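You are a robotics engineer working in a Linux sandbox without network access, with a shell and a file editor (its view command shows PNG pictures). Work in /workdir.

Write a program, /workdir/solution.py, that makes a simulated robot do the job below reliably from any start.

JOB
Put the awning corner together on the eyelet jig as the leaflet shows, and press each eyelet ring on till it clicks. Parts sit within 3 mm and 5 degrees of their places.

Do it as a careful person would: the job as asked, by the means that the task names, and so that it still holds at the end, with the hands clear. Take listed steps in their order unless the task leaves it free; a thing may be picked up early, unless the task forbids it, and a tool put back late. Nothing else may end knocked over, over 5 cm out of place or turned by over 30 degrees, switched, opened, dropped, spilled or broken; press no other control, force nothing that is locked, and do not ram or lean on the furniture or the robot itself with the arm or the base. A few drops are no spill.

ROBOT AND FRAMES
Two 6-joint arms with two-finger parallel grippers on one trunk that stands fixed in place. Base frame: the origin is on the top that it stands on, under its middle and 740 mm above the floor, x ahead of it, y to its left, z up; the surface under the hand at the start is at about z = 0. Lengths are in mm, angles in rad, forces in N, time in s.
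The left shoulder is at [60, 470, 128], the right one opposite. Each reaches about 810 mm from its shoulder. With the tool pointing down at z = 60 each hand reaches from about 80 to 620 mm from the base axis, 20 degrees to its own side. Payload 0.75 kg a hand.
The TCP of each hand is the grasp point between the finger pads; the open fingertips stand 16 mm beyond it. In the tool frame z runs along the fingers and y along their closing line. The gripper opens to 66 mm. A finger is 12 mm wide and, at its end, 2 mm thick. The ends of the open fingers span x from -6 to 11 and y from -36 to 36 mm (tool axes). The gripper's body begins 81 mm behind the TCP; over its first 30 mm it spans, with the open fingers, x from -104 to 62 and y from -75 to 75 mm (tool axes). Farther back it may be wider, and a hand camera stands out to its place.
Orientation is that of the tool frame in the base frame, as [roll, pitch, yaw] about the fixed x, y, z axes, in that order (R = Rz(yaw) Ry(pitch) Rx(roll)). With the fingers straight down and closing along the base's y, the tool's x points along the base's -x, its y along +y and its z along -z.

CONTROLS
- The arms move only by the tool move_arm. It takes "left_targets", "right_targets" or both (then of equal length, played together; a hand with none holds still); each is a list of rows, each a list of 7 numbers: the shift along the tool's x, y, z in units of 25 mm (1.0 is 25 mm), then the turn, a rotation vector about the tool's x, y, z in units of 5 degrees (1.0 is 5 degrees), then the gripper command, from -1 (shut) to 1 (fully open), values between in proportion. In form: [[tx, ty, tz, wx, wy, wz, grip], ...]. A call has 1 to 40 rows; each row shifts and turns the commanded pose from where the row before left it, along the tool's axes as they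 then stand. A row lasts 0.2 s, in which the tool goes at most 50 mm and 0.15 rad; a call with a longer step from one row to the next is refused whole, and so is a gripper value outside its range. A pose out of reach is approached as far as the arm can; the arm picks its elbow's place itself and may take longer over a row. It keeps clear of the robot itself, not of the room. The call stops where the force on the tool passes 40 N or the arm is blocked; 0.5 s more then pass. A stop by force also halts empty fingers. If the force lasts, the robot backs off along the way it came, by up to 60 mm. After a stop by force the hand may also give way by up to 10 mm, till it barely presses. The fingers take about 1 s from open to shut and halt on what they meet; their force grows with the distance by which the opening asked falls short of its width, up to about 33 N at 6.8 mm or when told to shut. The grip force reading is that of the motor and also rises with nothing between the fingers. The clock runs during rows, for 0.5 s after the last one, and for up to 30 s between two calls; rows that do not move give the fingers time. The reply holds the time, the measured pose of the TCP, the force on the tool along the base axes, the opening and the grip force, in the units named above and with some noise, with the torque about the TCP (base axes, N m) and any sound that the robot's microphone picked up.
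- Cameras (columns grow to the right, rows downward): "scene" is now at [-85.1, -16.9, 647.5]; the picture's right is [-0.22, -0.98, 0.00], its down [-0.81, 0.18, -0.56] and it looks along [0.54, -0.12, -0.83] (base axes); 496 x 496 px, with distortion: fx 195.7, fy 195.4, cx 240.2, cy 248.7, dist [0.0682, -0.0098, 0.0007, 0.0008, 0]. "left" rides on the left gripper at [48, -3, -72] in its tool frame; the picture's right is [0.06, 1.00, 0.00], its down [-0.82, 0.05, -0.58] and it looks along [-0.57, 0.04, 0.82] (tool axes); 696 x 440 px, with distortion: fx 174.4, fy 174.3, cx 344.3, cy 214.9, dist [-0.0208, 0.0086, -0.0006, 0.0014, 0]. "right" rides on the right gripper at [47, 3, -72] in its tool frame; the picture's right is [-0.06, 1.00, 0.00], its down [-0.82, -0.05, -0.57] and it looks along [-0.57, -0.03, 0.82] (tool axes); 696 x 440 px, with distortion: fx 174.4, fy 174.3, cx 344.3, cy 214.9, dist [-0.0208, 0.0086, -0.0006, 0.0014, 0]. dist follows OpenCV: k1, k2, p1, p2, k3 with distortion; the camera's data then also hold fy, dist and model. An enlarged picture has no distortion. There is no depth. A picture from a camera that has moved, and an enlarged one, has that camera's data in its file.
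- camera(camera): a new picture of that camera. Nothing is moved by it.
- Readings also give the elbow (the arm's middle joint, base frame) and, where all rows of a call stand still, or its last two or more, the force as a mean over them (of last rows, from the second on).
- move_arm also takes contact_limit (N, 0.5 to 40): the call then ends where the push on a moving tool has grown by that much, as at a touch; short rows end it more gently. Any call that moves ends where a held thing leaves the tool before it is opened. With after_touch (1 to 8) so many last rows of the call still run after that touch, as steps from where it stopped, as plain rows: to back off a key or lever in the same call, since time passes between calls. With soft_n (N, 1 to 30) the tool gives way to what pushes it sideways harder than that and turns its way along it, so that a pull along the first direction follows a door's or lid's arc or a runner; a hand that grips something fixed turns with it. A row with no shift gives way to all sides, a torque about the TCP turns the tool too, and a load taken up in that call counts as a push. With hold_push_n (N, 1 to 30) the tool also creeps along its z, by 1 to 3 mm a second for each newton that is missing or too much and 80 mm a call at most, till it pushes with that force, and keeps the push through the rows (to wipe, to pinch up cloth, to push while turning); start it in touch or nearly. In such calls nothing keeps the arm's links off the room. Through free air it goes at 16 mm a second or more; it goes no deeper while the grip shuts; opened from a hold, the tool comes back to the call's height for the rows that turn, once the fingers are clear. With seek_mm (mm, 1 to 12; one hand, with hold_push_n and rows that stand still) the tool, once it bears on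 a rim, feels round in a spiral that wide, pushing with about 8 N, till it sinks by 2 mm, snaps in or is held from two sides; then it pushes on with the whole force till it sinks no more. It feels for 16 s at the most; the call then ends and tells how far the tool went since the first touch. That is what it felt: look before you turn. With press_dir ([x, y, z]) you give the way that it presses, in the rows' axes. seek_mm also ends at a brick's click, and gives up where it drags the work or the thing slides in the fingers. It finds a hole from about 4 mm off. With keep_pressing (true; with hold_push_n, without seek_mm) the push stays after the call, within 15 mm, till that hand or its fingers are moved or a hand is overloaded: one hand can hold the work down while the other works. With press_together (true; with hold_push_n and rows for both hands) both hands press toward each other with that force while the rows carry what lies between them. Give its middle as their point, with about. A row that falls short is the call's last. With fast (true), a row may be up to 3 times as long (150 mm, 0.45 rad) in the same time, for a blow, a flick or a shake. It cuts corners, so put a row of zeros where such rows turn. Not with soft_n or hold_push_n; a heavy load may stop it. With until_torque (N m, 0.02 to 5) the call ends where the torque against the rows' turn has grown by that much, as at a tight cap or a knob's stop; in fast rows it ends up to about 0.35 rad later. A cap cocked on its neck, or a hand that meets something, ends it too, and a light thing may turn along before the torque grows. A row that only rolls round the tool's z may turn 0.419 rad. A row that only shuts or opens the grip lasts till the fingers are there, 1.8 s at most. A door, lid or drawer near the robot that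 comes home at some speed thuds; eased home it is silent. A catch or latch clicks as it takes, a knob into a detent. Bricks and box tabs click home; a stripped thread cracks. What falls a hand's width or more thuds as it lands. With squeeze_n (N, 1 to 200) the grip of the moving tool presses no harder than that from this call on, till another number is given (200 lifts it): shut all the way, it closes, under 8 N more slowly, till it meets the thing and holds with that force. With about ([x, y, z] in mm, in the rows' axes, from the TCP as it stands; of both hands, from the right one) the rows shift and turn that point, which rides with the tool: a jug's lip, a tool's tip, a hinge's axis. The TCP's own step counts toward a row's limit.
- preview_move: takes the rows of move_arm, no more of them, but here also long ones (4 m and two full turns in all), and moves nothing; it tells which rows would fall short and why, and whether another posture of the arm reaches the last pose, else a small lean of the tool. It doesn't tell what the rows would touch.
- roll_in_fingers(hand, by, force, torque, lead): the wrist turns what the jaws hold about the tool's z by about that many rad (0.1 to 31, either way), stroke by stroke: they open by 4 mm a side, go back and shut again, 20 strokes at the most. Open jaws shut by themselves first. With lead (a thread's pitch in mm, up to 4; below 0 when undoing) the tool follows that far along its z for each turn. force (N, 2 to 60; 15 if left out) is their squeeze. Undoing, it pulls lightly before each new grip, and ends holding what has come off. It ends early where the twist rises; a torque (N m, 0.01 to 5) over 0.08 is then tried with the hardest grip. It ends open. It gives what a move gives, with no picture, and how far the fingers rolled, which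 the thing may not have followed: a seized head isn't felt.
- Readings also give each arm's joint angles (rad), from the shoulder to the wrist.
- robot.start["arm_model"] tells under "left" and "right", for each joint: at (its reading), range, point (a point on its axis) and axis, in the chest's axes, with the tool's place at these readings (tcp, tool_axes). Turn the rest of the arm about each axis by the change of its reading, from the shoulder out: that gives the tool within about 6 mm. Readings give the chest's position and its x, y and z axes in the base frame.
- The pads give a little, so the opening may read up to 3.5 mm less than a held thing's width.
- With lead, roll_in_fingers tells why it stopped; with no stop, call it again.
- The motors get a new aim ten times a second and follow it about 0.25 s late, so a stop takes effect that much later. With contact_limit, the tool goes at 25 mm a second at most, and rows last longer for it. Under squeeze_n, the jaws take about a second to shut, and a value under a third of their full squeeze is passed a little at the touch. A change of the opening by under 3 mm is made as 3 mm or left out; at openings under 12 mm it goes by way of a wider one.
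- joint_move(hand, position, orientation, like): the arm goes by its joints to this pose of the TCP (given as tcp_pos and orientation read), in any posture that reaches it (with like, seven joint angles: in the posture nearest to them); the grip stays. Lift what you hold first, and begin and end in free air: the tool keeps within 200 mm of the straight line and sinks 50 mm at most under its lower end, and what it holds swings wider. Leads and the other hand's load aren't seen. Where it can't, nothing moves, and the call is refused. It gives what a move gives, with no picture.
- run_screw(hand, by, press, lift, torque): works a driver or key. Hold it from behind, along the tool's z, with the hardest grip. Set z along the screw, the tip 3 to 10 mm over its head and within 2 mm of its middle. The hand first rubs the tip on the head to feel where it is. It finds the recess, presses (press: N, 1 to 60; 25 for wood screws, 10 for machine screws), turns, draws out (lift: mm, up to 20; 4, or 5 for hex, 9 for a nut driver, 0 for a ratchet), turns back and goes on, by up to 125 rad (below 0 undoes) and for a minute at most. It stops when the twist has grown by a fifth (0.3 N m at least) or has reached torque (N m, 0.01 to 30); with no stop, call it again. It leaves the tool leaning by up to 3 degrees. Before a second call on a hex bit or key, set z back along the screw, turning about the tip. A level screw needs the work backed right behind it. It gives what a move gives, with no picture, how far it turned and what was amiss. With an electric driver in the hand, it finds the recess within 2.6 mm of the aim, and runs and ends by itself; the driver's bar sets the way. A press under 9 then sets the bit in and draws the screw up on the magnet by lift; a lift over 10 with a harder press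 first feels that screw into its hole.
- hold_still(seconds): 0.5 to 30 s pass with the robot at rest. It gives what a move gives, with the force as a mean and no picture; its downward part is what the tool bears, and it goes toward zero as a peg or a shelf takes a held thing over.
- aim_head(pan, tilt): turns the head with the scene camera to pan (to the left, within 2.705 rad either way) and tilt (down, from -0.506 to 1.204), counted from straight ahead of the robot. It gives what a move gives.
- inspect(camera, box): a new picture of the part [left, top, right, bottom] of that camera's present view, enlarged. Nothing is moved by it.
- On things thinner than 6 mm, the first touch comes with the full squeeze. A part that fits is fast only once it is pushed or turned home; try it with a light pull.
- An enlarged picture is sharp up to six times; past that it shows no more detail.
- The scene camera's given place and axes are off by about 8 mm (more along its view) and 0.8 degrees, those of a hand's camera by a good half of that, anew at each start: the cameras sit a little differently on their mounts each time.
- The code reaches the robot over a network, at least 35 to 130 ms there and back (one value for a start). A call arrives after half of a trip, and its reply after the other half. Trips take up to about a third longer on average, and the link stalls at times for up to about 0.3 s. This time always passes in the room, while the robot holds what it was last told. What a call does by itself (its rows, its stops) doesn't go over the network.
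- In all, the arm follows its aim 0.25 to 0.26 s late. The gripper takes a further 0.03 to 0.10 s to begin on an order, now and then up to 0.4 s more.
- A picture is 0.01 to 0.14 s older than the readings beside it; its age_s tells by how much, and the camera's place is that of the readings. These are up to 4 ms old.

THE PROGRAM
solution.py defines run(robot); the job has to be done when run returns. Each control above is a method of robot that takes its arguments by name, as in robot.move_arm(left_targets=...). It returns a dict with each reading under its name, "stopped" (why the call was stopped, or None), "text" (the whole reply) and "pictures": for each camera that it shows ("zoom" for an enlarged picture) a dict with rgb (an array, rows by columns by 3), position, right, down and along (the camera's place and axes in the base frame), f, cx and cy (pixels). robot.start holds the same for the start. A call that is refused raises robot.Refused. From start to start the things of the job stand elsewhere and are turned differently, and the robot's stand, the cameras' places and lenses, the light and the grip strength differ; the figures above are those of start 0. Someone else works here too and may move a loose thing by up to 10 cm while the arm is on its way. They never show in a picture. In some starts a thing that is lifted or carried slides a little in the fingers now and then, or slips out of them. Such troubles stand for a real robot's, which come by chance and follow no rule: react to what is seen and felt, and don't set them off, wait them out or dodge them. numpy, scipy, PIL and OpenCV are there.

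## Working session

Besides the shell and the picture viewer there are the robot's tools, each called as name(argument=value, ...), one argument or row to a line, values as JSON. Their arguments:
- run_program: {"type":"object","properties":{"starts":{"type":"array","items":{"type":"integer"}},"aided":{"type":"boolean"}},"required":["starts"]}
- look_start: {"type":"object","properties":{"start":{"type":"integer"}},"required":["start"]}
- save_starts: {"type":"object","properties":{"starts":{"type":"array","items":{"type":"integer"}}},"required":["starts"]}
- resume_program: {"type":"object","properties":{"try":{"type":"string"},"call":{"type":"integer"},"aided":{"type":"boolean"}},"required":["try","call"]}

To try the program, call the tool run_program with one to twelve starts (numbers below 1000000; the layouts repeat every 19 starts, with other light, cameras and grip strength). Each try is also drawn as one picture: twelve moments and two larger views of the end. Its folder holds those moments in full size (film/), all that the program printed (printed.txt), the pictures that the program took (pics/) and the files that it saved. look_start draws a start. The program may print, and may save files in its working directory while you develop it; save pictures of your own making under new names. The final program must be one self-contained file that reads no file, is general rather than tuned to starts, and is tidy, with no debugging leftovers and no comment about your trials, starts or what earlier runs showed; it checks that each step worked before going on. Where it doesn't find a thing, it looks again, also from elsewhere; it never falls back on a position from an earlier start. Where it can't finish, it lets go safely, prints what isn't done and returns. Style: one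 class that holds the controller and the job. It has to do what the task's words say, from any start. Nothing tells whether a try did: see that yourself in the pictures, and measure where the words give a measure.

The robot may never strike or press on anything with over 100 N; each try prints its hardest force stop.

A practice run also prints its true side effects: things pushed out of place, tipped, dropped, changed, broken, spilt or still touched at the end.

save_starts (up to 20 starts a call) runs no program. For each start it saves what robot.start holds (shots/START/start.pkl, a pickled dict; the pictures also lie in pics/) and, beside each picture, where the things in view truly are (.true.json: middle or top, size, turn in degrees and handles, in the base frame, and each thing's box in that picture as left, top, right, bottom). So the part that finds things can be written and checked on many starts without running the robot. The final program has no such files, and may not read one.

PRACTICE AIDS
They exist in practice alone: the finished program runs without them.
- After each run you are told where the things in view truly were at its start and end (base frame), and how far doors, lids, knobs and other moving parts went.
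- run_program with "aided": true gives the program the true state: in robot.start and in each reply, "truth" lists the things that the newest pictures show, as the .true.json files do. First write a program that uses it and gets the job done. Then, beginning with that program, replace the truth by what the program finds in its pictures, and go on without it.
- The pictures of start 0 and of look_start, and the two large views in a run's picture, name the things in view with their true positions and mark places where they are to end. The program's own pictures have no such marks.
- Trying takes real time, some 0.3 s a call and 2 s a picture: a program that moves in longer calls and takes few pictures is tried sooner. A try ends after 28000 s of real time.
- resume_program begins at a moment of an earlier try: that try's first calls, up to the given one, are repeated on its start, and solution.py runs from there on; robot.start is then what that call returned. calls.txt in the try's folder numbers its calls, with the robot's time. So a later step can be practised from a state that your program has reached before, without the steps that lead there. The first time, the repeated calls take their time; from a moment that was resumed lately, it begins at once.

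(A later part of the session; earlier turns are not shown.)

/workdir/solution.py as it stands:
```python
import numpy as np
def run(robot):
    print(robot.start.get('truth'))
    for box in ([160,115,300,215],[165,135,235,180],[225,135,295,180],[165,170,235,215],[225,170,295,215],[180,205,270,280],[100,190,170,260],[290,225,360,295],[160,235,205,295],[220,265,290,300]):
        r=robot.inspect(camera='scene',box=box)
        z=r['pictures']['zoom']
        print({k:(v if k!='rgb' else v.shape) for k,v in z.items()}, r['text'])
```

run_program(
  starts=[4],
  aided=true,
)

```text
start 4: the program ran to its end; ended at 1 s after 10 calls; force stops 0; side effects: none; picture: runs/003_start4/film.png
truly, at the start (base frame, mm): canvas corner patch middle [430.0, 387.0, 16.0], turned -83.0 degrees; leather wear strip middle [270.0, -298.0, 16.0], turned -120.0 degrees; eyelet barrel middle [304.0, 210.0, 9.0], turned -61.0 degrees; eyelet barrel middle [170.0, 168.0, 9.0], turned 23.0 degrees; eyelet barrel middle [273.0, 407.0, 9.0], turned -19.0 degrees; eyelet ring middle [432.0, -106.0, 4.0], turned -132.0 degrees; eyelet ring middle [148.0, -7.0, 4.0], turned -173.0 degrees; eyelet ring middle [179.0, -125.0, 4.0], turned 57.0 degrees; batten rest middle [270.0, -300.0, 7.0], turned -120.0 degrees; batten rest middle [432.0, 385.0, 7.0], turned -83.0 degrees
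truly, at the end (base frame, mm): canvas corner patch middle [430.0, 387.0, 16.0], turned -83.0 degrees; leather wear strip middle [270.0, -298.0, 16.0], turned -120.0 degrees; eyelet barrel middle [304.0, 210.0, 9.0], turned -61.0 degrees; eyelet barrel middle [170.0, 168.0, 9.0], turned 23.0 degrees; eyelet barrel middle [273.0, 407.0, 9.0], turned -19.0 degrees; eyelet ring middle [432.0, -106.0, 4.0], turned -132.0 degrees; eyelet ring middle [148.0, -7.0, 4.0], turned -173.0 degrees; eyelet ring middle [179.0, -125.0, 4.0], turned 57.0 degrees; batten rest middle [270.0, -300.0, 7.0], turned -120.0 degrees; batten rest middle [432.0, 385.0, 7.0], turned -83.0 degrees
2.7, 'cy': 893.3, 'age_s': 0.039, 'rgb': (496, 496, 3)} 7.18 times; it has an f, cx and cy of its own
{'position': array([-85.6,   1.2, 645. ]), 'right': array([ 0.0151, -0.9999,  0.    ]), 'down': array([-0.8482, -0.0128, -0.5295]), 'along': array([ 0.5295,  0.008 , -0.8483]), 'f': 1497.4, 'cx': 108.3, 'cy': 892.0, 'age_s': 0.032, 'rgb': (496, 496, 3)} 7.16 times; it has an f, cx and cy of its own
{'position': array([-85.6,   1.2, 645. ]), 'right': array([ 0.0151, -0.9999,  0.    ]), 'down': array([-0.8482, -0.0128, -0.5295]), 'along': array([ 0.5295,  0.008 , -0.8483]), 'f': 1497.4, 'cx': 533.1, 'cy': 647.2, 'age_s': 0.025, 'rgb': (496, 496, 3)} 7.16 times; it has an f, cx and cy of its own
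{'position': array([-85.6,   1.2, 645. ]), 'right': array([ 0.0151, -0.9999,  0.    ]), 'down': array([-0.8482, -0.0128, -0.5295]), 'along': array([ 0.5295,  0.008 , -0.8483]), 'f': 1490.8, 'cx': 107.8, 'cy': 645.8, 'age_s': 0.052, 'rgb': (496, 496, 3)} 7.13 times; it has an f, cx and cy of its own
{'position': array([-85.6,   1.2, 645. ]), 'right': array([ 0.0151, -0.9999,  0.    ]), 'down': array([-0.8482, -0.0128, -0.5295]), 'along': array([ 0.5295,  0.008 , -0.8483]), 'f': 1157.6, 'cx': 331.3, 'cy': 282.2, 'age_s': 0.045, 'rgb': (496, 496, 3)} 5.53 times; it has an f, cx and cy of its own
{'position': array([-85.6,   1.2, 645. ]), 'right': array([ 0.0151, -0.9999,  0.    ]), 'down': array([-0.8482, -0.0128, -0.5295]), 'along': array([ 0.5295,  0.008 , -0.8483]), 'f': 1495.7, 'cx': 984.8, 'cy': 415.5, 'age_s': 0.028, 'rgb': (496, 496, 3)} 7.15 times; it has an f, cx and cy of its own
{'position': array([-85.6,   1.2, 645. ]), 'right': array([ 0.0151, -0.9999,  0.    ]), 'down': array([-0.8482, -0.0128, -0.5295]), 'along': array([ 0.5295,  0.008 , -0.8483]), 'f': 1490.8, 'cx': -345.6, 'cy': 168.3, 'age_s': 0.054, 'rgb': (496, 496, 3)} 7.13 times; it has an f, cx and cy of its own
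{'position': array([-85.6,   1.2, 645. ]), 'right': array([ 0.0151, -0.9999,  0.    ]), 'down': array([-0.8482, -0.0128, -0.5295]), 'along': array([ 0.5295,  0.008 , -0.8483]), 'f': 1734.8, 'cx': 722.7, 'cy': 113.4, 'age_s': 0.047, 'rgb': (496, 496, 3)} 8.29 times; it has an f, cx and cy of its own
{'position': array([-85.6,   1.2, 645. ]), 'right': array([ 0.0151, -0.9999,  0.    ]), 'down': array([-0.8482, -0.0128, -0.5295]), 'along': array([ 0.5295,  0.008 , -0.8483]), 'f': 1487.5, 'cx': 143.5, 'cy': 8.6, 'age_s': 0.04, 'rgb': (496, 496, 3)} 7.11 times; it has an f, cx and cy of its own
```

```bash
cd /workdir; ls -R runs/003_start4; cat runs/003_start4/calls.txt; python3 -c "
import cv2,glob,numpy as np
f=sorted(glob.glob('runs/003_start4/pics/*zoom*.png'));print(f)
i=[cv2.imread(x) for x in f]
cv2.imwrite('dev/a.png',np.vstack([np.hstack(i[1:3]),np.hstack(i[3:5])]))
cv2.imwrite('dev/b.png',np.vstack([np.hstack(i[5:8]),np.hstack(i[8:10]+i[:1])]))
"
```

```text
runs/003_start4:
calls.txt
film
film.png
pics
printed.txt
solution.py

runs/003_start4/film:
00_0s.png
01_0s.png
02_0s.png
03_0s.png
04_0s.png
05_0s.png
06_1s.png
07_1s.png
08_1s.png
09_1s.png
10_1s.png
11_1s.png

runs/003_start4/pics:
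000_left.json
000_left.png
000_right.json
000_right.png
000_scene.json
000_scene.png
001_zoom.json
001_zoom.png
002_zoom.json
002_zoom.png
003_zoom.json
003_zoom.png
004_zoom.json
004_zoom.png
005_zoom.json
005_zoom.png
006_zoom.json
006_zoom.png
007_zoom.json
007_zoom.png
008_zoom.json
008_zoom.png
009_zoom.json
009_zoom.png
010_zoom.json
010_zoom.png
1 0.1 s inspect
2 0.1 s inspect
3 0.2 s inspect
4 0.2 s inspect
5 0.3 s inspect
6 0.4 s inspect
7 0.4 s inspect
8 0.5 s inspect
9 0.5 s inspect
10 0.6 s inspect
['runs/003_start4/pics/001_zoom.png', 'runs/003_start4/pics/002_zoom.png', 'runs/003_start4/pics/003_zoom.png', 'runs/003_start4/pics/004_zoom.png', 'runs/003_start4/pics/005_zoom.png', 'runs/003_start4/pics/006_zoom.png', 'runs/003_start4/pics/007_zoom.png', 'runs/003_start4/pics/008_zoom.png', 'runs/003_start4/pics/009_zoom.png', 'runs/003_start4/pics/010_zoom.png']
```

View /workdir/dev/a.png

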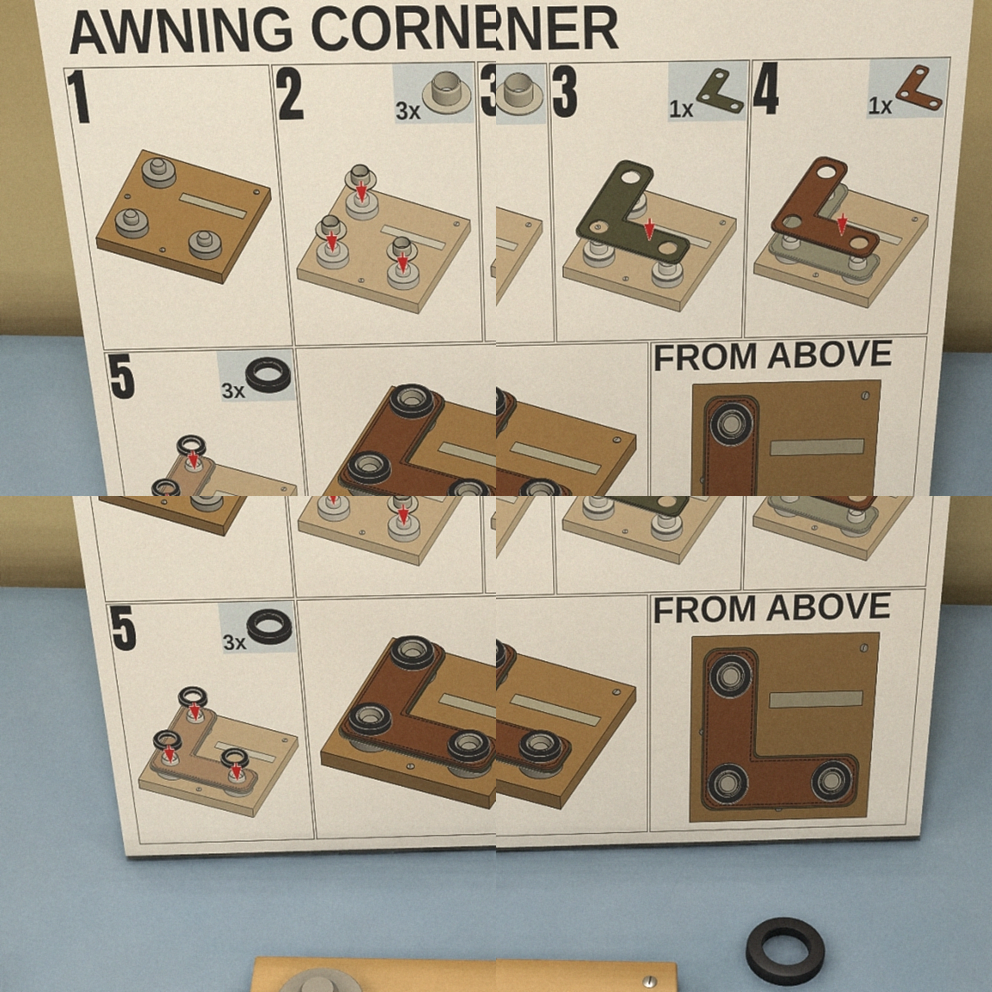

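View /workdir/dev/b.png

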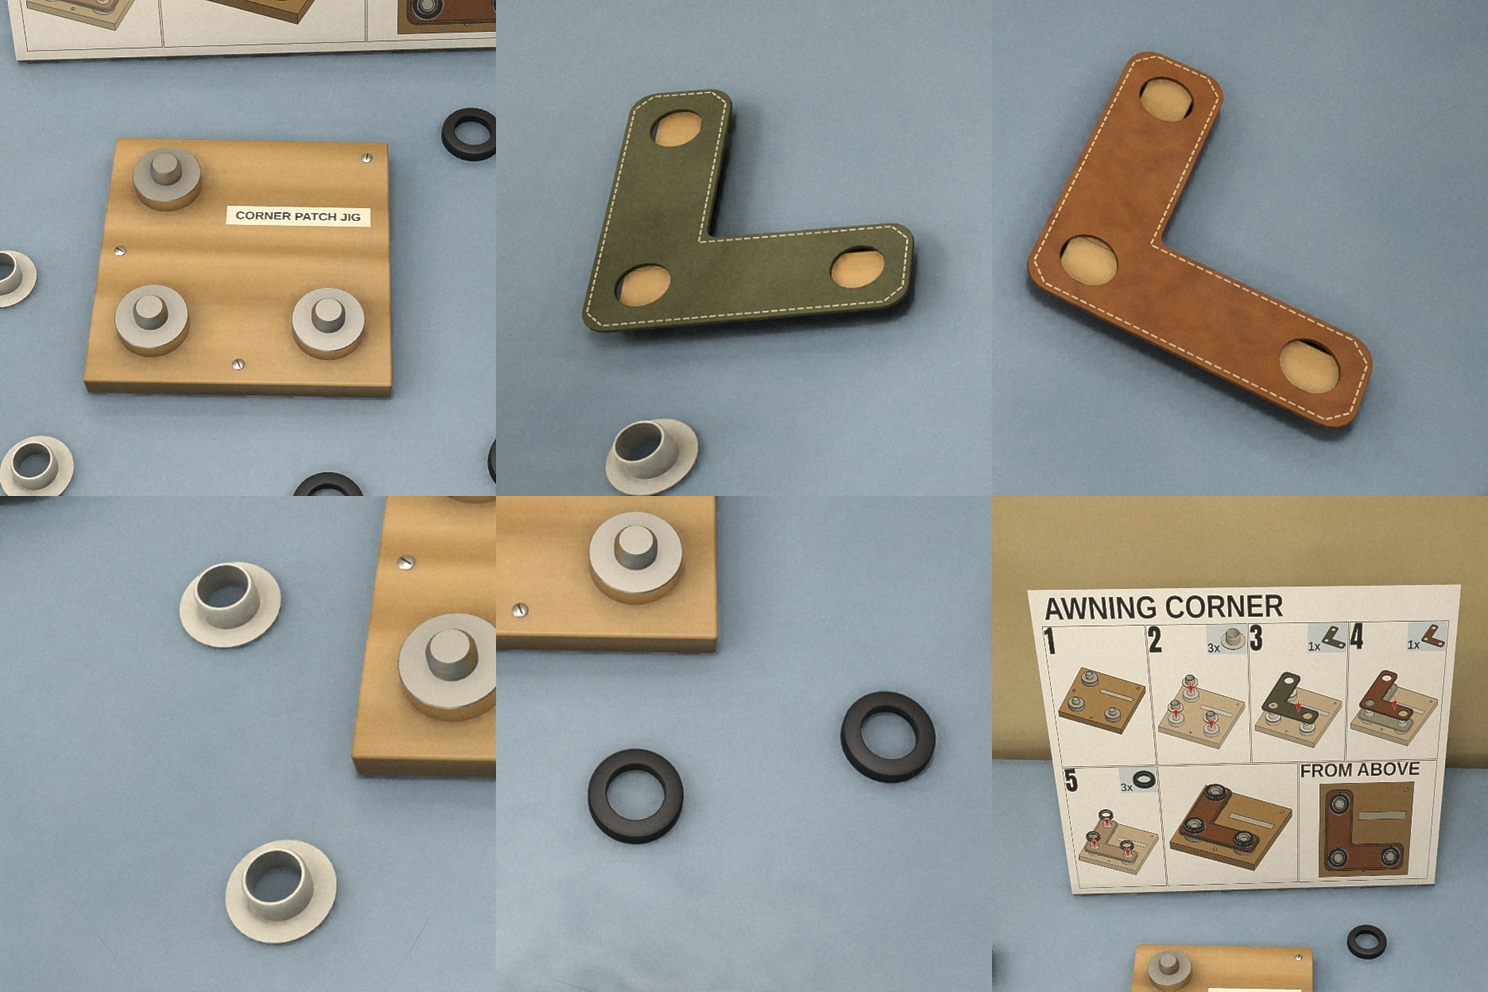

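View /workdir/runs/003_start4/film.png

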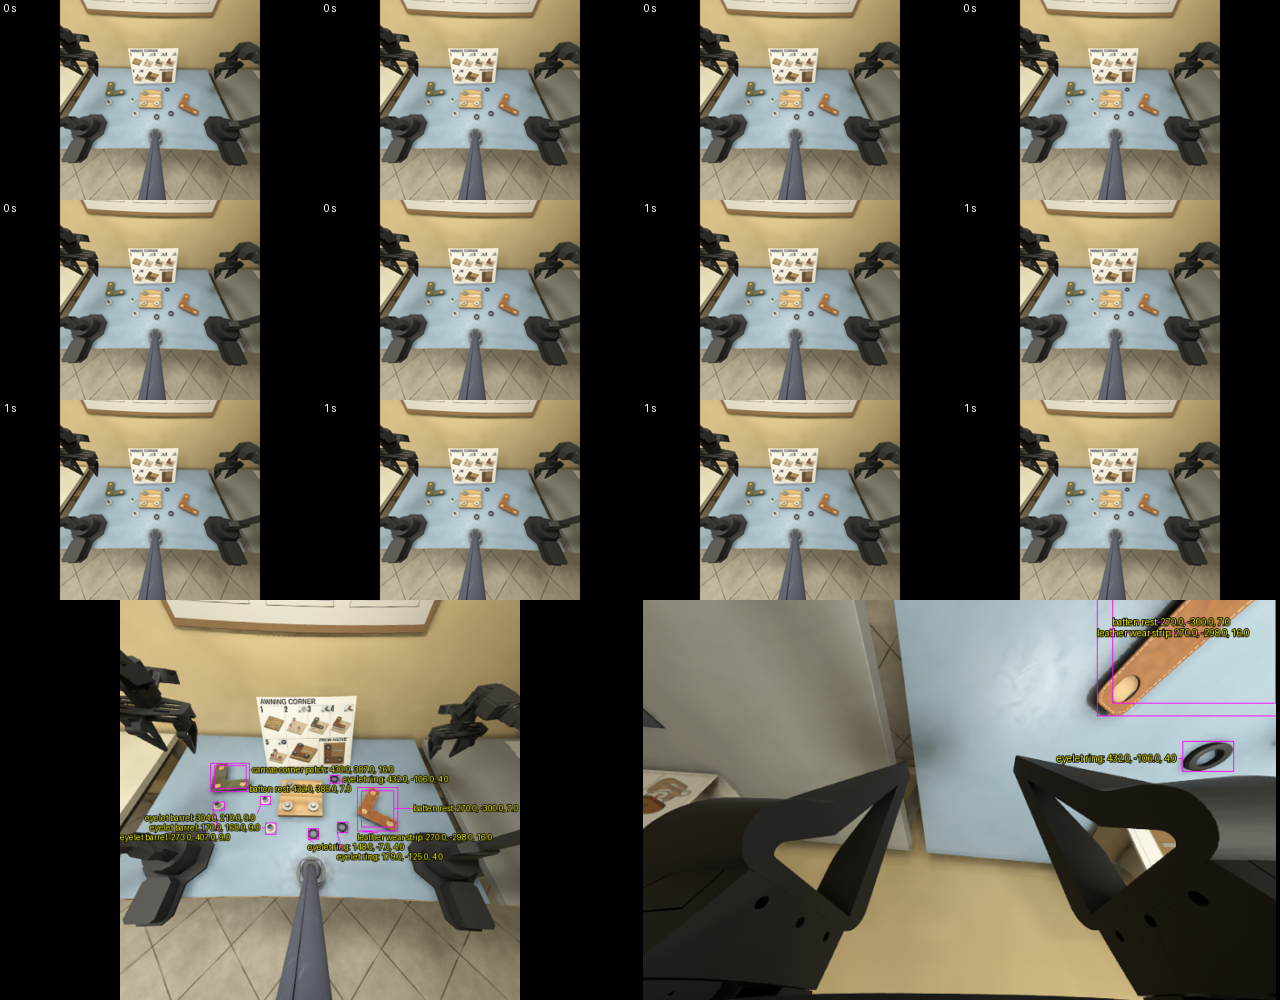

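```bash
cd /workdir; cat > dev/base.py <<'E'
import pickle, time
import numpy as np, cv2
from scipy.spatial.transform import Rotation as Rot
DOWN=np.diag([-1.,1.,-1.])
def rz(a): return Rot.from_rotvec([0,0,a]).as_matrix()
class B:
    def __init__(s,robot):
        s.r=robot; s.last=robot.start; s.log=[('start',{},robot.start)]
        s.cmd={h:s.pose(h) for h in('left','right')}; s.grip={'left':1.,'right':1.}
    def pose(s,h):
        return np.array(s.last[h+'_tcp_pos'],float),Rot.from_euler('xyz',s.last[h+'_orientation']).as_matrix()
    def call(s,name,**k):
        r=getattr(s.r,name)(**k)
        if 'left_tcp_pos' in r: s.last=r
        s.log.append((name,k,{a:(dict((c,dict(p)) for c,p in b.items()) if a=='pictures' else b) for a,b in r.items()}))
        return r
    def go(s,h,p=None,R=None,step=30,n=1,extra=0,**k):
        p0,R0=s.cmd[h]
        p=p0 if p is None else np.array(p,float); R=R0 if R is None else R
        w=Rot.from_matrix(R0.T@R).as_rotvec()
        n=max(n,int(np.ceil(np.linalg.norm(p-p0)/step)),int(np.ceil(np.linalg.norm(w)/0.12)))
        rows=[];Rc=R0
        for i in range(n):
            rows.append([*(Rc.T@(p-p0)/n/25),*(w/n/np.radians(5)),s.grip[h]])
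            Rc=Rc@Rot.from_rotvec(w/n).as_matrix()
        rows+=[[0]*6+[s.grip[h]]]*extra
        r=s.call('move_arm',**{h+'_targets':[[float(x) for x in q] for q in rows]},**k)
        s.cmd[h]=(p,R)
        q,Q=s.pose(h)
        print(f"{len(s.log)-1} {h} cmd {np.round(p,1)} err {np.round(q-p,1)} rot {np.round(np.degrees(Rot.from_matrix(Q@R.T).as_rotvec()),2)} F {r[h+'_contact_force']} gap {r[h+'_finger_gap']} {r[h+'_gripper_force']} t {r['time_s']} {r['stopped']} {list(r.get('pictures',{}))}")
        return r
    def save(s):
        pickle.dump(s.log,open('log.pkl','wb'))
E
cat > dev/e1.py <<'E'
def run(robot):
    b=B(robot); h='right'
    t=time.time()
    r=b.go(h,[300,0,200],DOWN); print(r['text'],time.time()-t)
    b.go(h); b.go(h)
    b.call('camera',camera=h)
    b.go(h,[300,0,140]); b.call('camera',camera=h)
    b.call('inspect',camera=h,box=[200,0,500,200])
    b.go(h,[300,0,90]); b.call('camera',camera=h)
    for ax in range(3):
        for d in (1,1,1,1,1,1,-1,-1,-1,-1,-1,-1):
            p=b.cmd[h][0].copy();p[ax]+=d
            b.go(h,p)
            if d>0 or True: b.call('camera',camera=h)
    for g in (0.5,0,-0.5,-1):
        b.grip[h]=g;b.go(h); b.call('camera',camera=h)
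    b.call('inspect',camera=h,box=[260,120,430,240])
    b.call('inspect',camera='scene',box=[180,190,280,290])
    print(time.time()-t)
    b.save()
E
cat dev/base.py dev/e1.py > solution.py
```

```text
(no output)
```

run_program(
  starts=[4],
  aided=true,
)

```text
start 4: the program ran to its end; ended at 42 s after 91 calls; force stops 0; side effects: none; picture: runs/004_start4/film.png
truly, at the start (base frame, mm): canvas corner patch middle [430.0, 387.0, 16.0], turned -83.0 degrees; leather wear strip middle [270.0, -298.0, 16.0], turned -120.0 degrees; eyelet barrel middle [304.0, 210.0, 9.0], turned -61.0 degrees; eyelet barrel middle [170.0, 168.0, 9.0], turned 23.0 degrees; eyelet barrel middle [273.0, 407.0, 9.0], turned -19.0 degrees; eyelet ring middle [432.0, -106.0, 4.0], turned -132.0 degrees; eyelet ring middle [148.0, -7.0, 4.0], turned -173.0 degrees; eyelet ring middle [179.0, -125.0, 4.0], turned 57.0 degrees; batten rest middle [270.0, -300.0, 7.0], turned -120.0 degrees; batten rest middle [432.0, 385.0, 7.0], turned -83.0 degrees
truly, at the end (base frame, mm): canvas corner patch middle [430.0, 387.0, 16.0], turned -83.0 degrees; leather wear strip middle [270.0, -298.0, 16.0], turned -120.0 degrees; eyelet barrel middle [304.0, 210.0, 9.0], turned -61.0 degrees; eyelet barrel middle [170.0, 168.0, 9.0], turned 23.0 degrees; eyelet barrel middle [273.0, 407.0, 9.0], turned -19.0 degrees; eyelet ring middle [432.0, -106.0, 4.0], turned -132.0 degrees; eyelet ring middle [148.0, -7.0, 4.0], turned -173.0 degrees; eyelet ring middle [179.0, -125.0, 4.0], turned 57.0 degrees; batten rest middle [270.0, -300.0, 7.0], turned -120.0 degrees; leaflet middle [601.0, 26.0, 133.0], turned -86.0 degrees; batten rest middle [432.0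, 385.0, 7.0], turned -83.0 degrees
d [300.   3.  90.] err [ 4.5 -1.9 -7.6] rot [-1.29 -0.4  -0.1 ] F [1.0, 2.6, 1.5] gap 65.9 0.1 t 24.8 None []
52 right cmd [300.   2.  90.] err [ 4.3 -1.3 -9.2] rot [-1.41 -0.4  -0.1 ] F [2.1, 3.2, 0.9] gap 65.9 0.0 t 25.6 None []
54 right cmd [300.   1.  90.] err [  3.4  -1.6 -12.7] rot [-1.7  -0.23 -0.09] F [3.2, 6.2, 0.8] gap 65.9 0.1 t 26.4 None []
56 right cmd [300.   0.  90.] err [  3.1  -1.7 -14.8] rot [-1.92 -0.11 -0.09] F [3.7, 5.6, 0.6] gap 65.9 0.1 t 27.2 None []
58 right cmd [300.   0.  91.] err [  3.1  -1.8 -15.8] rot [-1.92 -0.11 -0.09] F [2.9, 5.6, 0.1] gap 65.9 0.1 t 28.1 None []
60 right cmd [300.   0.  92.] err [  2.8  -2.2 -16.6] rot [-2.1   0.   -0.09] F [1.9, 4.2, -1.5] gap 65.9 0.1 t 28.9 None []
62 right cmd [300.   0.  93.] err [  2.3  -3.  -17.6] rot [-2.33  0.12 -0.09] F [2.0, 1.8, -1.4] gap 65.9 0.1 t 29.7 None []
64 right cmd [300.   0.  94.] err [  2.1  -4.1 -18.4] rot [-2.5   0.17 -0.09] F [0.6, 0.1, -1.9] gap 65.9 0.1 t 30.5 None []
66 right cmd [300.   0.  95.] err [  1.5  -4.5 -18.9] rot [-2.73  0.29 -0.08] F [-0.7, -1.2, -2.2] gap 65.9 0.0 t 31.3 None []
68 right cmd [300.   0.  96.] err [  1.6  -4.4 -19.5] rot [-2.61  0.29 -0.08] F [-0.8, -1.3, -1.6] gap 65.9 0.0 t 32.2 None []
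70 right cmd [300.   0.  95.] err [  1.8  -4.3 -18.1] rot [-2.61  0.23 -0.09] F [-0.9, -0.6, -0.8] gap 65.9 0.1 t 33.0 None []
72 right cmd [300.   0.  94.] err [  2.   -3.9 -17.2] rot [-2.5   0.17 -0.09] F [2.0, 2.5, -0.8] gap 65.9 0.1 t 33.8 None []
74 right cmd [300.   0.  93.] err [  2.3  -3.3 -15.9] rot [-2.33  0.12 -0.09] F [2.0, 4.8, -0.3] gap 65.9 0.0 t 34.6 None []
76 right cmd [300.   0.  92.] err [  2.6  -2.8 -14.9] rot [-2.1   0.   -0.09] F [2.5, 5.0, -0.3] gap 65.9 0.1 t 35.4 None []
78 right cmd [300.   0.  91.] err [  3.   -2.4 -13.9] rot [-1.98 -0.11 -0.09] F [1.9, 4.4, 0.1] gap 65.9 0.1 t 36.2 None []
80 right cmd [300.   0.  90.] err [  2.9  -2.2 -14.2] rot [-1.87 -0.11 -0.09] F [3.0, 4.8, 0.0] gap 65.9 0.0 t 37.1 None []
82 right cmd [300.   0.  90.] err [  2.4  -2.8 -16.4] rot [-1.98 -0.11 -0.09] F [3.6, 5.2, -0.1] gap 50.0 0.1 t 38.1 None []
84 right cmd [300.   0.  90.] err [  2.2  -3.1 -16.2] rot [-1.98 -0.11 -0.09] F [1.3, 1.8, -0.7] gap 33.0 0.1 t 39.1 None []
86 right cmd [300.   0.  90.] err [  2.2  -3.2 -16. ] rot [-2.1   0.   -0.09] F [2.1, 2.6, 0.4] gap 16.0 0.1 t 40.1 None []
88 right cmd [300.   0.  90.] err [  1.8  -4.  -15.7] rot [-2.21  0.12 -0.09] F [0.2, -0.6, -2.2] gap 0.0 25.5 t 41.3 None []
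70.91355490684509
```

```bash
cd /workdir; cut -c1-170 runs/004_start4/printed.txt | head -56; ls runs/004_start4 runs/004_start4/pics | grep -v json | tr '\n' ' '
```

```text
1 right cmd [300.   0. 200.] err [ 1.5 -2.  -8.6] rot [-1.41  0.12 -0.03] F [-3.9, -6.5, -2.7] gap 65.9 0.0 t 3.8 None []
time_s: 3.8
left_tcp_pos: [249.6, 336.2, 344.9]
left_orientation: [3.133, -0.014, 3.14]
left_contact_force: [-1.6, 0.7, -0.7]
left_torque: [-0.03, -0.06, 0.03]
left_finger_gap: 65.9
left_gripper_force: 0.0
left_joint angles: [0.613, -0.335, 0.0, 1.517, 0.002, 1.976, 0.611]
left_elbow: [25.0, 494.0, 431.0]
right_tcp_pos: [301.5, -2.0, 191.4]
right_orientation: [-3.117, -0.002, 3.141]
right_contact_force: [-3.9, -6.5, -2.7]
right_torque: [-0.01, 0.03, 0.02]
right_finger_gap: 65.9
right_gripper_force: 0.0
right_joint angles: [1.098, 0.707, 0.0, 0.616, -0.01, 1.841, 1.094]
right_elbow: [169.1, -255.9, 316.8]
right joints allow a turn about the tool's z of: [1.92, -4.014]
chest position: [0.1, 0.1, 128.1]
chest axes: [[1.0, 0.0, 0.0], [0.0, 1.0, 0.0], [0.0, 0.0, 1.0]]
head pan, tilt: [0.016, 1.012] 1.6934514045715332
2 right cmd [300.   0. 200.] err [ 3.1 -1.7 -6.6] rot [-1.47 -0.17 -0.09] F [-2.6, -6.6, -3.0] gap 65.9 0.2 t 4.5 None []
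3 right cmd [300.   0. 200.] err [ 3.1 -1.7 -6.6] rot [-1.47 -0.17 -0.09] F [-2.3, -6.3, -2.4] gap 65.9 0.0 t 5.3 None []
5 right cmd [300.   0. 140.] err [  3.7   0.1 -16.8] rot [-2.33  0.11  0.09] F [4.3, 7.5, -0.3] gap 65.9 0.0 t 6.3 None []
8 right cmd [300.   0.  90.] err [  3.1  -1.2 -10.1] rot [-1.64 -0.23  0.32] F [2.1, 5.5, 0.3] gap 65.9 0.1 t 7.4 None []
10 right cmd [301.   0.  90.] err [  2.1  -1.2 -10.9] rot [-1.64 -0.23  0.32] F [1.9, 4.1, -0.3] gap 65.9 0.0 t 8.2 None []
12 right cmd [302.   0.  90.] err [  1.   -1.4 -10.9] rot [-1.64 -0.23  0.2 ] F [-1.0, 0.2, -1.2] gap 65.9 0.1 t 9.0 None []
14 right cmd [303.   0.  90.] err [ -0.3  -2.1 -10.8] rot [-1.81 -0.12  0.2 ] F [-1.0, -2.7, -1.2] gap 65.9 0.0 t 9.8 None []
16 right cmd [304.   0.  90.] err [ -1.2  -2.1 -10.7] rot [-1.81 -0.12  0.2 ] F [-1.4, -1.5, -0.3] gap 65.9 0.1 t 10.6 None []
18 right cmd [305.   0.  90.] err [ -1.3  -2.5 -10.7] rot [-1.81 -0.12  0.09] F [-0.9, -2.0, 0.3] gap 65.9 0.0 t 11.4 None []
20 right cmd [306.   0.  90.] err [-1.7 -2.2 -9.6] rot [-1.7  -0.23  0.09] F [-2.5, -4.6, -1.1] gap 65.9 0.1 t 12.3 None []
22 right cmd [305.   0.  90.] err [-0.6 -2.1 -9.5] rot [-1.7  -0.23  0.09] F [-1.6, -3.2, -0.2] gap 65.9 0.1 t 13.1 None []
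24 right cmd [304.   0.  90.] err [ 0.5 -2.  -9.4] rot [-1.7  -0.23  0.09] F [-1.0, -1.1, -0.2] gap 65.9 0.0 t 14.0 None []
26 right cmd [303.   0.  90.] err [ 1.6 -1.8 -9.4] rot [-1.64 -0.23  0.09] F [-0.4, 1.4, -0.5] gap 65.9 0.1 t 14.8 None []
28 right cmd [302.   0.  90.] err [ 2.8 -1.6 -9.5] rot [-1.64 -0.35  0.09] F [0.9, 0.6, 0.1] gap 65.9 0.0 t 15.6 None []
30 right cmd [301.   0.  90.] err [  3.5  -1.8 -10.5] rot [-1.64 -0.35  0.09] F [2.1, 5.1, 0.1] gap 65.9 0.1 t 16.4 None []
32 right cmd [300.   0.  90.] err [  4.5  -1.8 -10.5] rot [-1.64 -0.35  0.09] F [1.3, 4.1, 1.2] gap 65.9 0.1 t 17.2 None []
34 right cmd [300.   1.  90.] err [  4.4  -2.9 -10.6] rot [-1.64 -0.34 -0.03] F [1.0, 1.7, 0.1] gap 65.9 0.1 t 18.0 None []
36 right cmd [300.   2.  90.] err [  4.2  -4.2 -10.6] rot [-1.7  -0.23 -0.03] F [0.0, -1.4, -0.7] gap 65.9 0.0 t 19.0 None []
38 right cmd [300.   3.  90.] err [  4.   -5.3 -10. ] rot [-1.7  -0.17 -0.09] F [-2.5, -4.6, -0.9] gap 65.9 0.0 t 19.8 None []
40 right cmd [300.   4.  90.] err [ 4.5 -5.4 -7. ] rot [-1.52 -0.29 -0.1 ] F [-2.7, -6.2, -0.5] gap 65.9 0.0 t 20.6 None []
42 right cmd [300.   5.  90.] err [ 4.9 -5.3 -7.6] rot [-1.52 -0.29 -0.1 ] F [-2.1, -6.6, -0.3] gap 65.9 0.2 t 21.4 None []
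44 right cmd [300.   6.  90.] err [ 4.6 -5.8 -7.2] rot [-1.52 -0.29 -0.1 ] F [-2.8, -6.3, -0.9] gap 65.9 0.0 t 22.2 None []
46 right cmd [300.   5.  90.] err [ 4.4 -4.6 -7.2] rot [-1.52 -0.29 -0.1 ] F [-1.9, -3.2, -0.5] gap 65.9 0.0 t 23.1 None []
48 right cmd [300.   4.  90.] err [ 4.5 -3.3 -7.2] rot [-1.52 -0.29 -0.1 ] F [0.1, 0.0, 0.6] gap 65.9 0.0 t 23.9 None []
50 right cmd [300.   3.  90.] err [ 4.5 -1.9 -7.6] rot [-1.29 -0.4  -0.1 ] F [1.0, 2.6, 1.5] gap 65.9 0.1 t 24.8 None []
52 right cmd [300.   2.  90.] err [ 4.3 -1.3 -9.2] rot [-1.41 -0.4  -0.1 ] F [2.1, 3.2, 0.9] gap 65.9 0.0 t 25.6 None []
54 right cmd [300.   1.  90.] err [  3.4  -1.6 -12.7] rot [-1.7  -0.23 -0.09] F [3.2, 6.2, 0.8] gap 65.9 0.1 t 26.4 None []
56 right cmd [300.   0.  90.] err [  3.1  -1.7 -14.8] rot [-1.92 -0.11 -0.09] F [3.7, 5.6, 0.6] gap 65.9 0.1 t 27.2 None []
58 right cmd [300.   0.  91.] err [  3.1  -1.8 -15.8] rot [-1.92 -0.11 -0.09] F [2.9, 5.6, 0.1] gap 65.9 0.1 t 28.1 None []
60 right cmd [300.   0.  92.] err [  2.8  -2.2 -16.6] rot [-2.1   0.   -0.09] F [1.9, 4.2, -1.5] gap 65.9 0.1 t 28.9 None []
62 right cmd [300.   0.  93.] err [  2.3  -3.  -17.6] rot [-2.33  0.12 -0.09] F [2.0, 1.8, -1.4] gap 65.9 0.1 t 29.7 None []
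64 right cmd [300.   0.  94.] err [  2.1  -4.1 -18.4] rot [-2.5   0.17 -0.09] F [0.6, 0.1, -1.9] gap 65.9 0.1 t 30.5 None []
66 right cmd [300.   0.  95.] err [  1.5  -4.5 -18.9] rot [-2.73  0.29 -0.08] F [-0.7, -1.2, -2.2] gap 65.9 0.0 t 31.3 None []
68 right cmd [300.   0.  96.] err [  1.6  -4.4 -19.5] rot [-2.61  0.29 -0.08] F [-0.8, -1.3, -1.6] gap 65.9 0.0 t 32.2 None []
runs/004_start4: calls.txt film film.png log.pkl pics printed.txt solution.py  runs/004_start4/pics: 000_left.png 000_right.png 000_scene.png 005_right.png 007_right.png 008_zoom.png 010_right.png 012_right.png 014_right.png 016_right.png 019_right.png 021_right.png 023_right.png 025_right.png 027_right.png 029_right.png 031_right.png 034_right.png 036_right.png 038_right.png 040_right.png 042_right.png 044_right.png 047_right.png 049_right.png 051_right.png 053_right.png 055_right.png 057_right.png 060_right.png 062_right.png 064_right.png 066_right.png 068_right.png 070_right.png 072_right.png 075_right.png 077_right.png 079_right.png 081_right.png 083_right.png 085_right.png 087_right.png 090_right.png 092_right.png 094_right.png 096_right.png 097_zoom.png 098_zoom.png 
```

```bash
cd /workdir; python3 -c "
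import cv2,glob,numpy as np
p='runs/004_start4/pics/'
i=[cv2.imread(p+x+'.png') for x in ('005_right','007_right','008_zoom','010_right','092_right','096_right','097_zoom','098_zoom')]
print([x.shape for x in i])
i=[cv2.copyMakeBorder(x,0,max(0,500-x.shape[0]),0,max(0,696-x.shape[1]),0)[:500,:696] for x in i]
cv2.imwrite('dev/a.png',np.vstack([np.hstack(i[k:k+2]) for k in (0,2,4,6)]))
"
```

```text
[(440, 696, 3), (440, 696, 3), (441, 696, 3), (440, 696, 3), (440, 696, 3), (440, 696, 3), (441, 696, 3), (496, 496, 3)]
```

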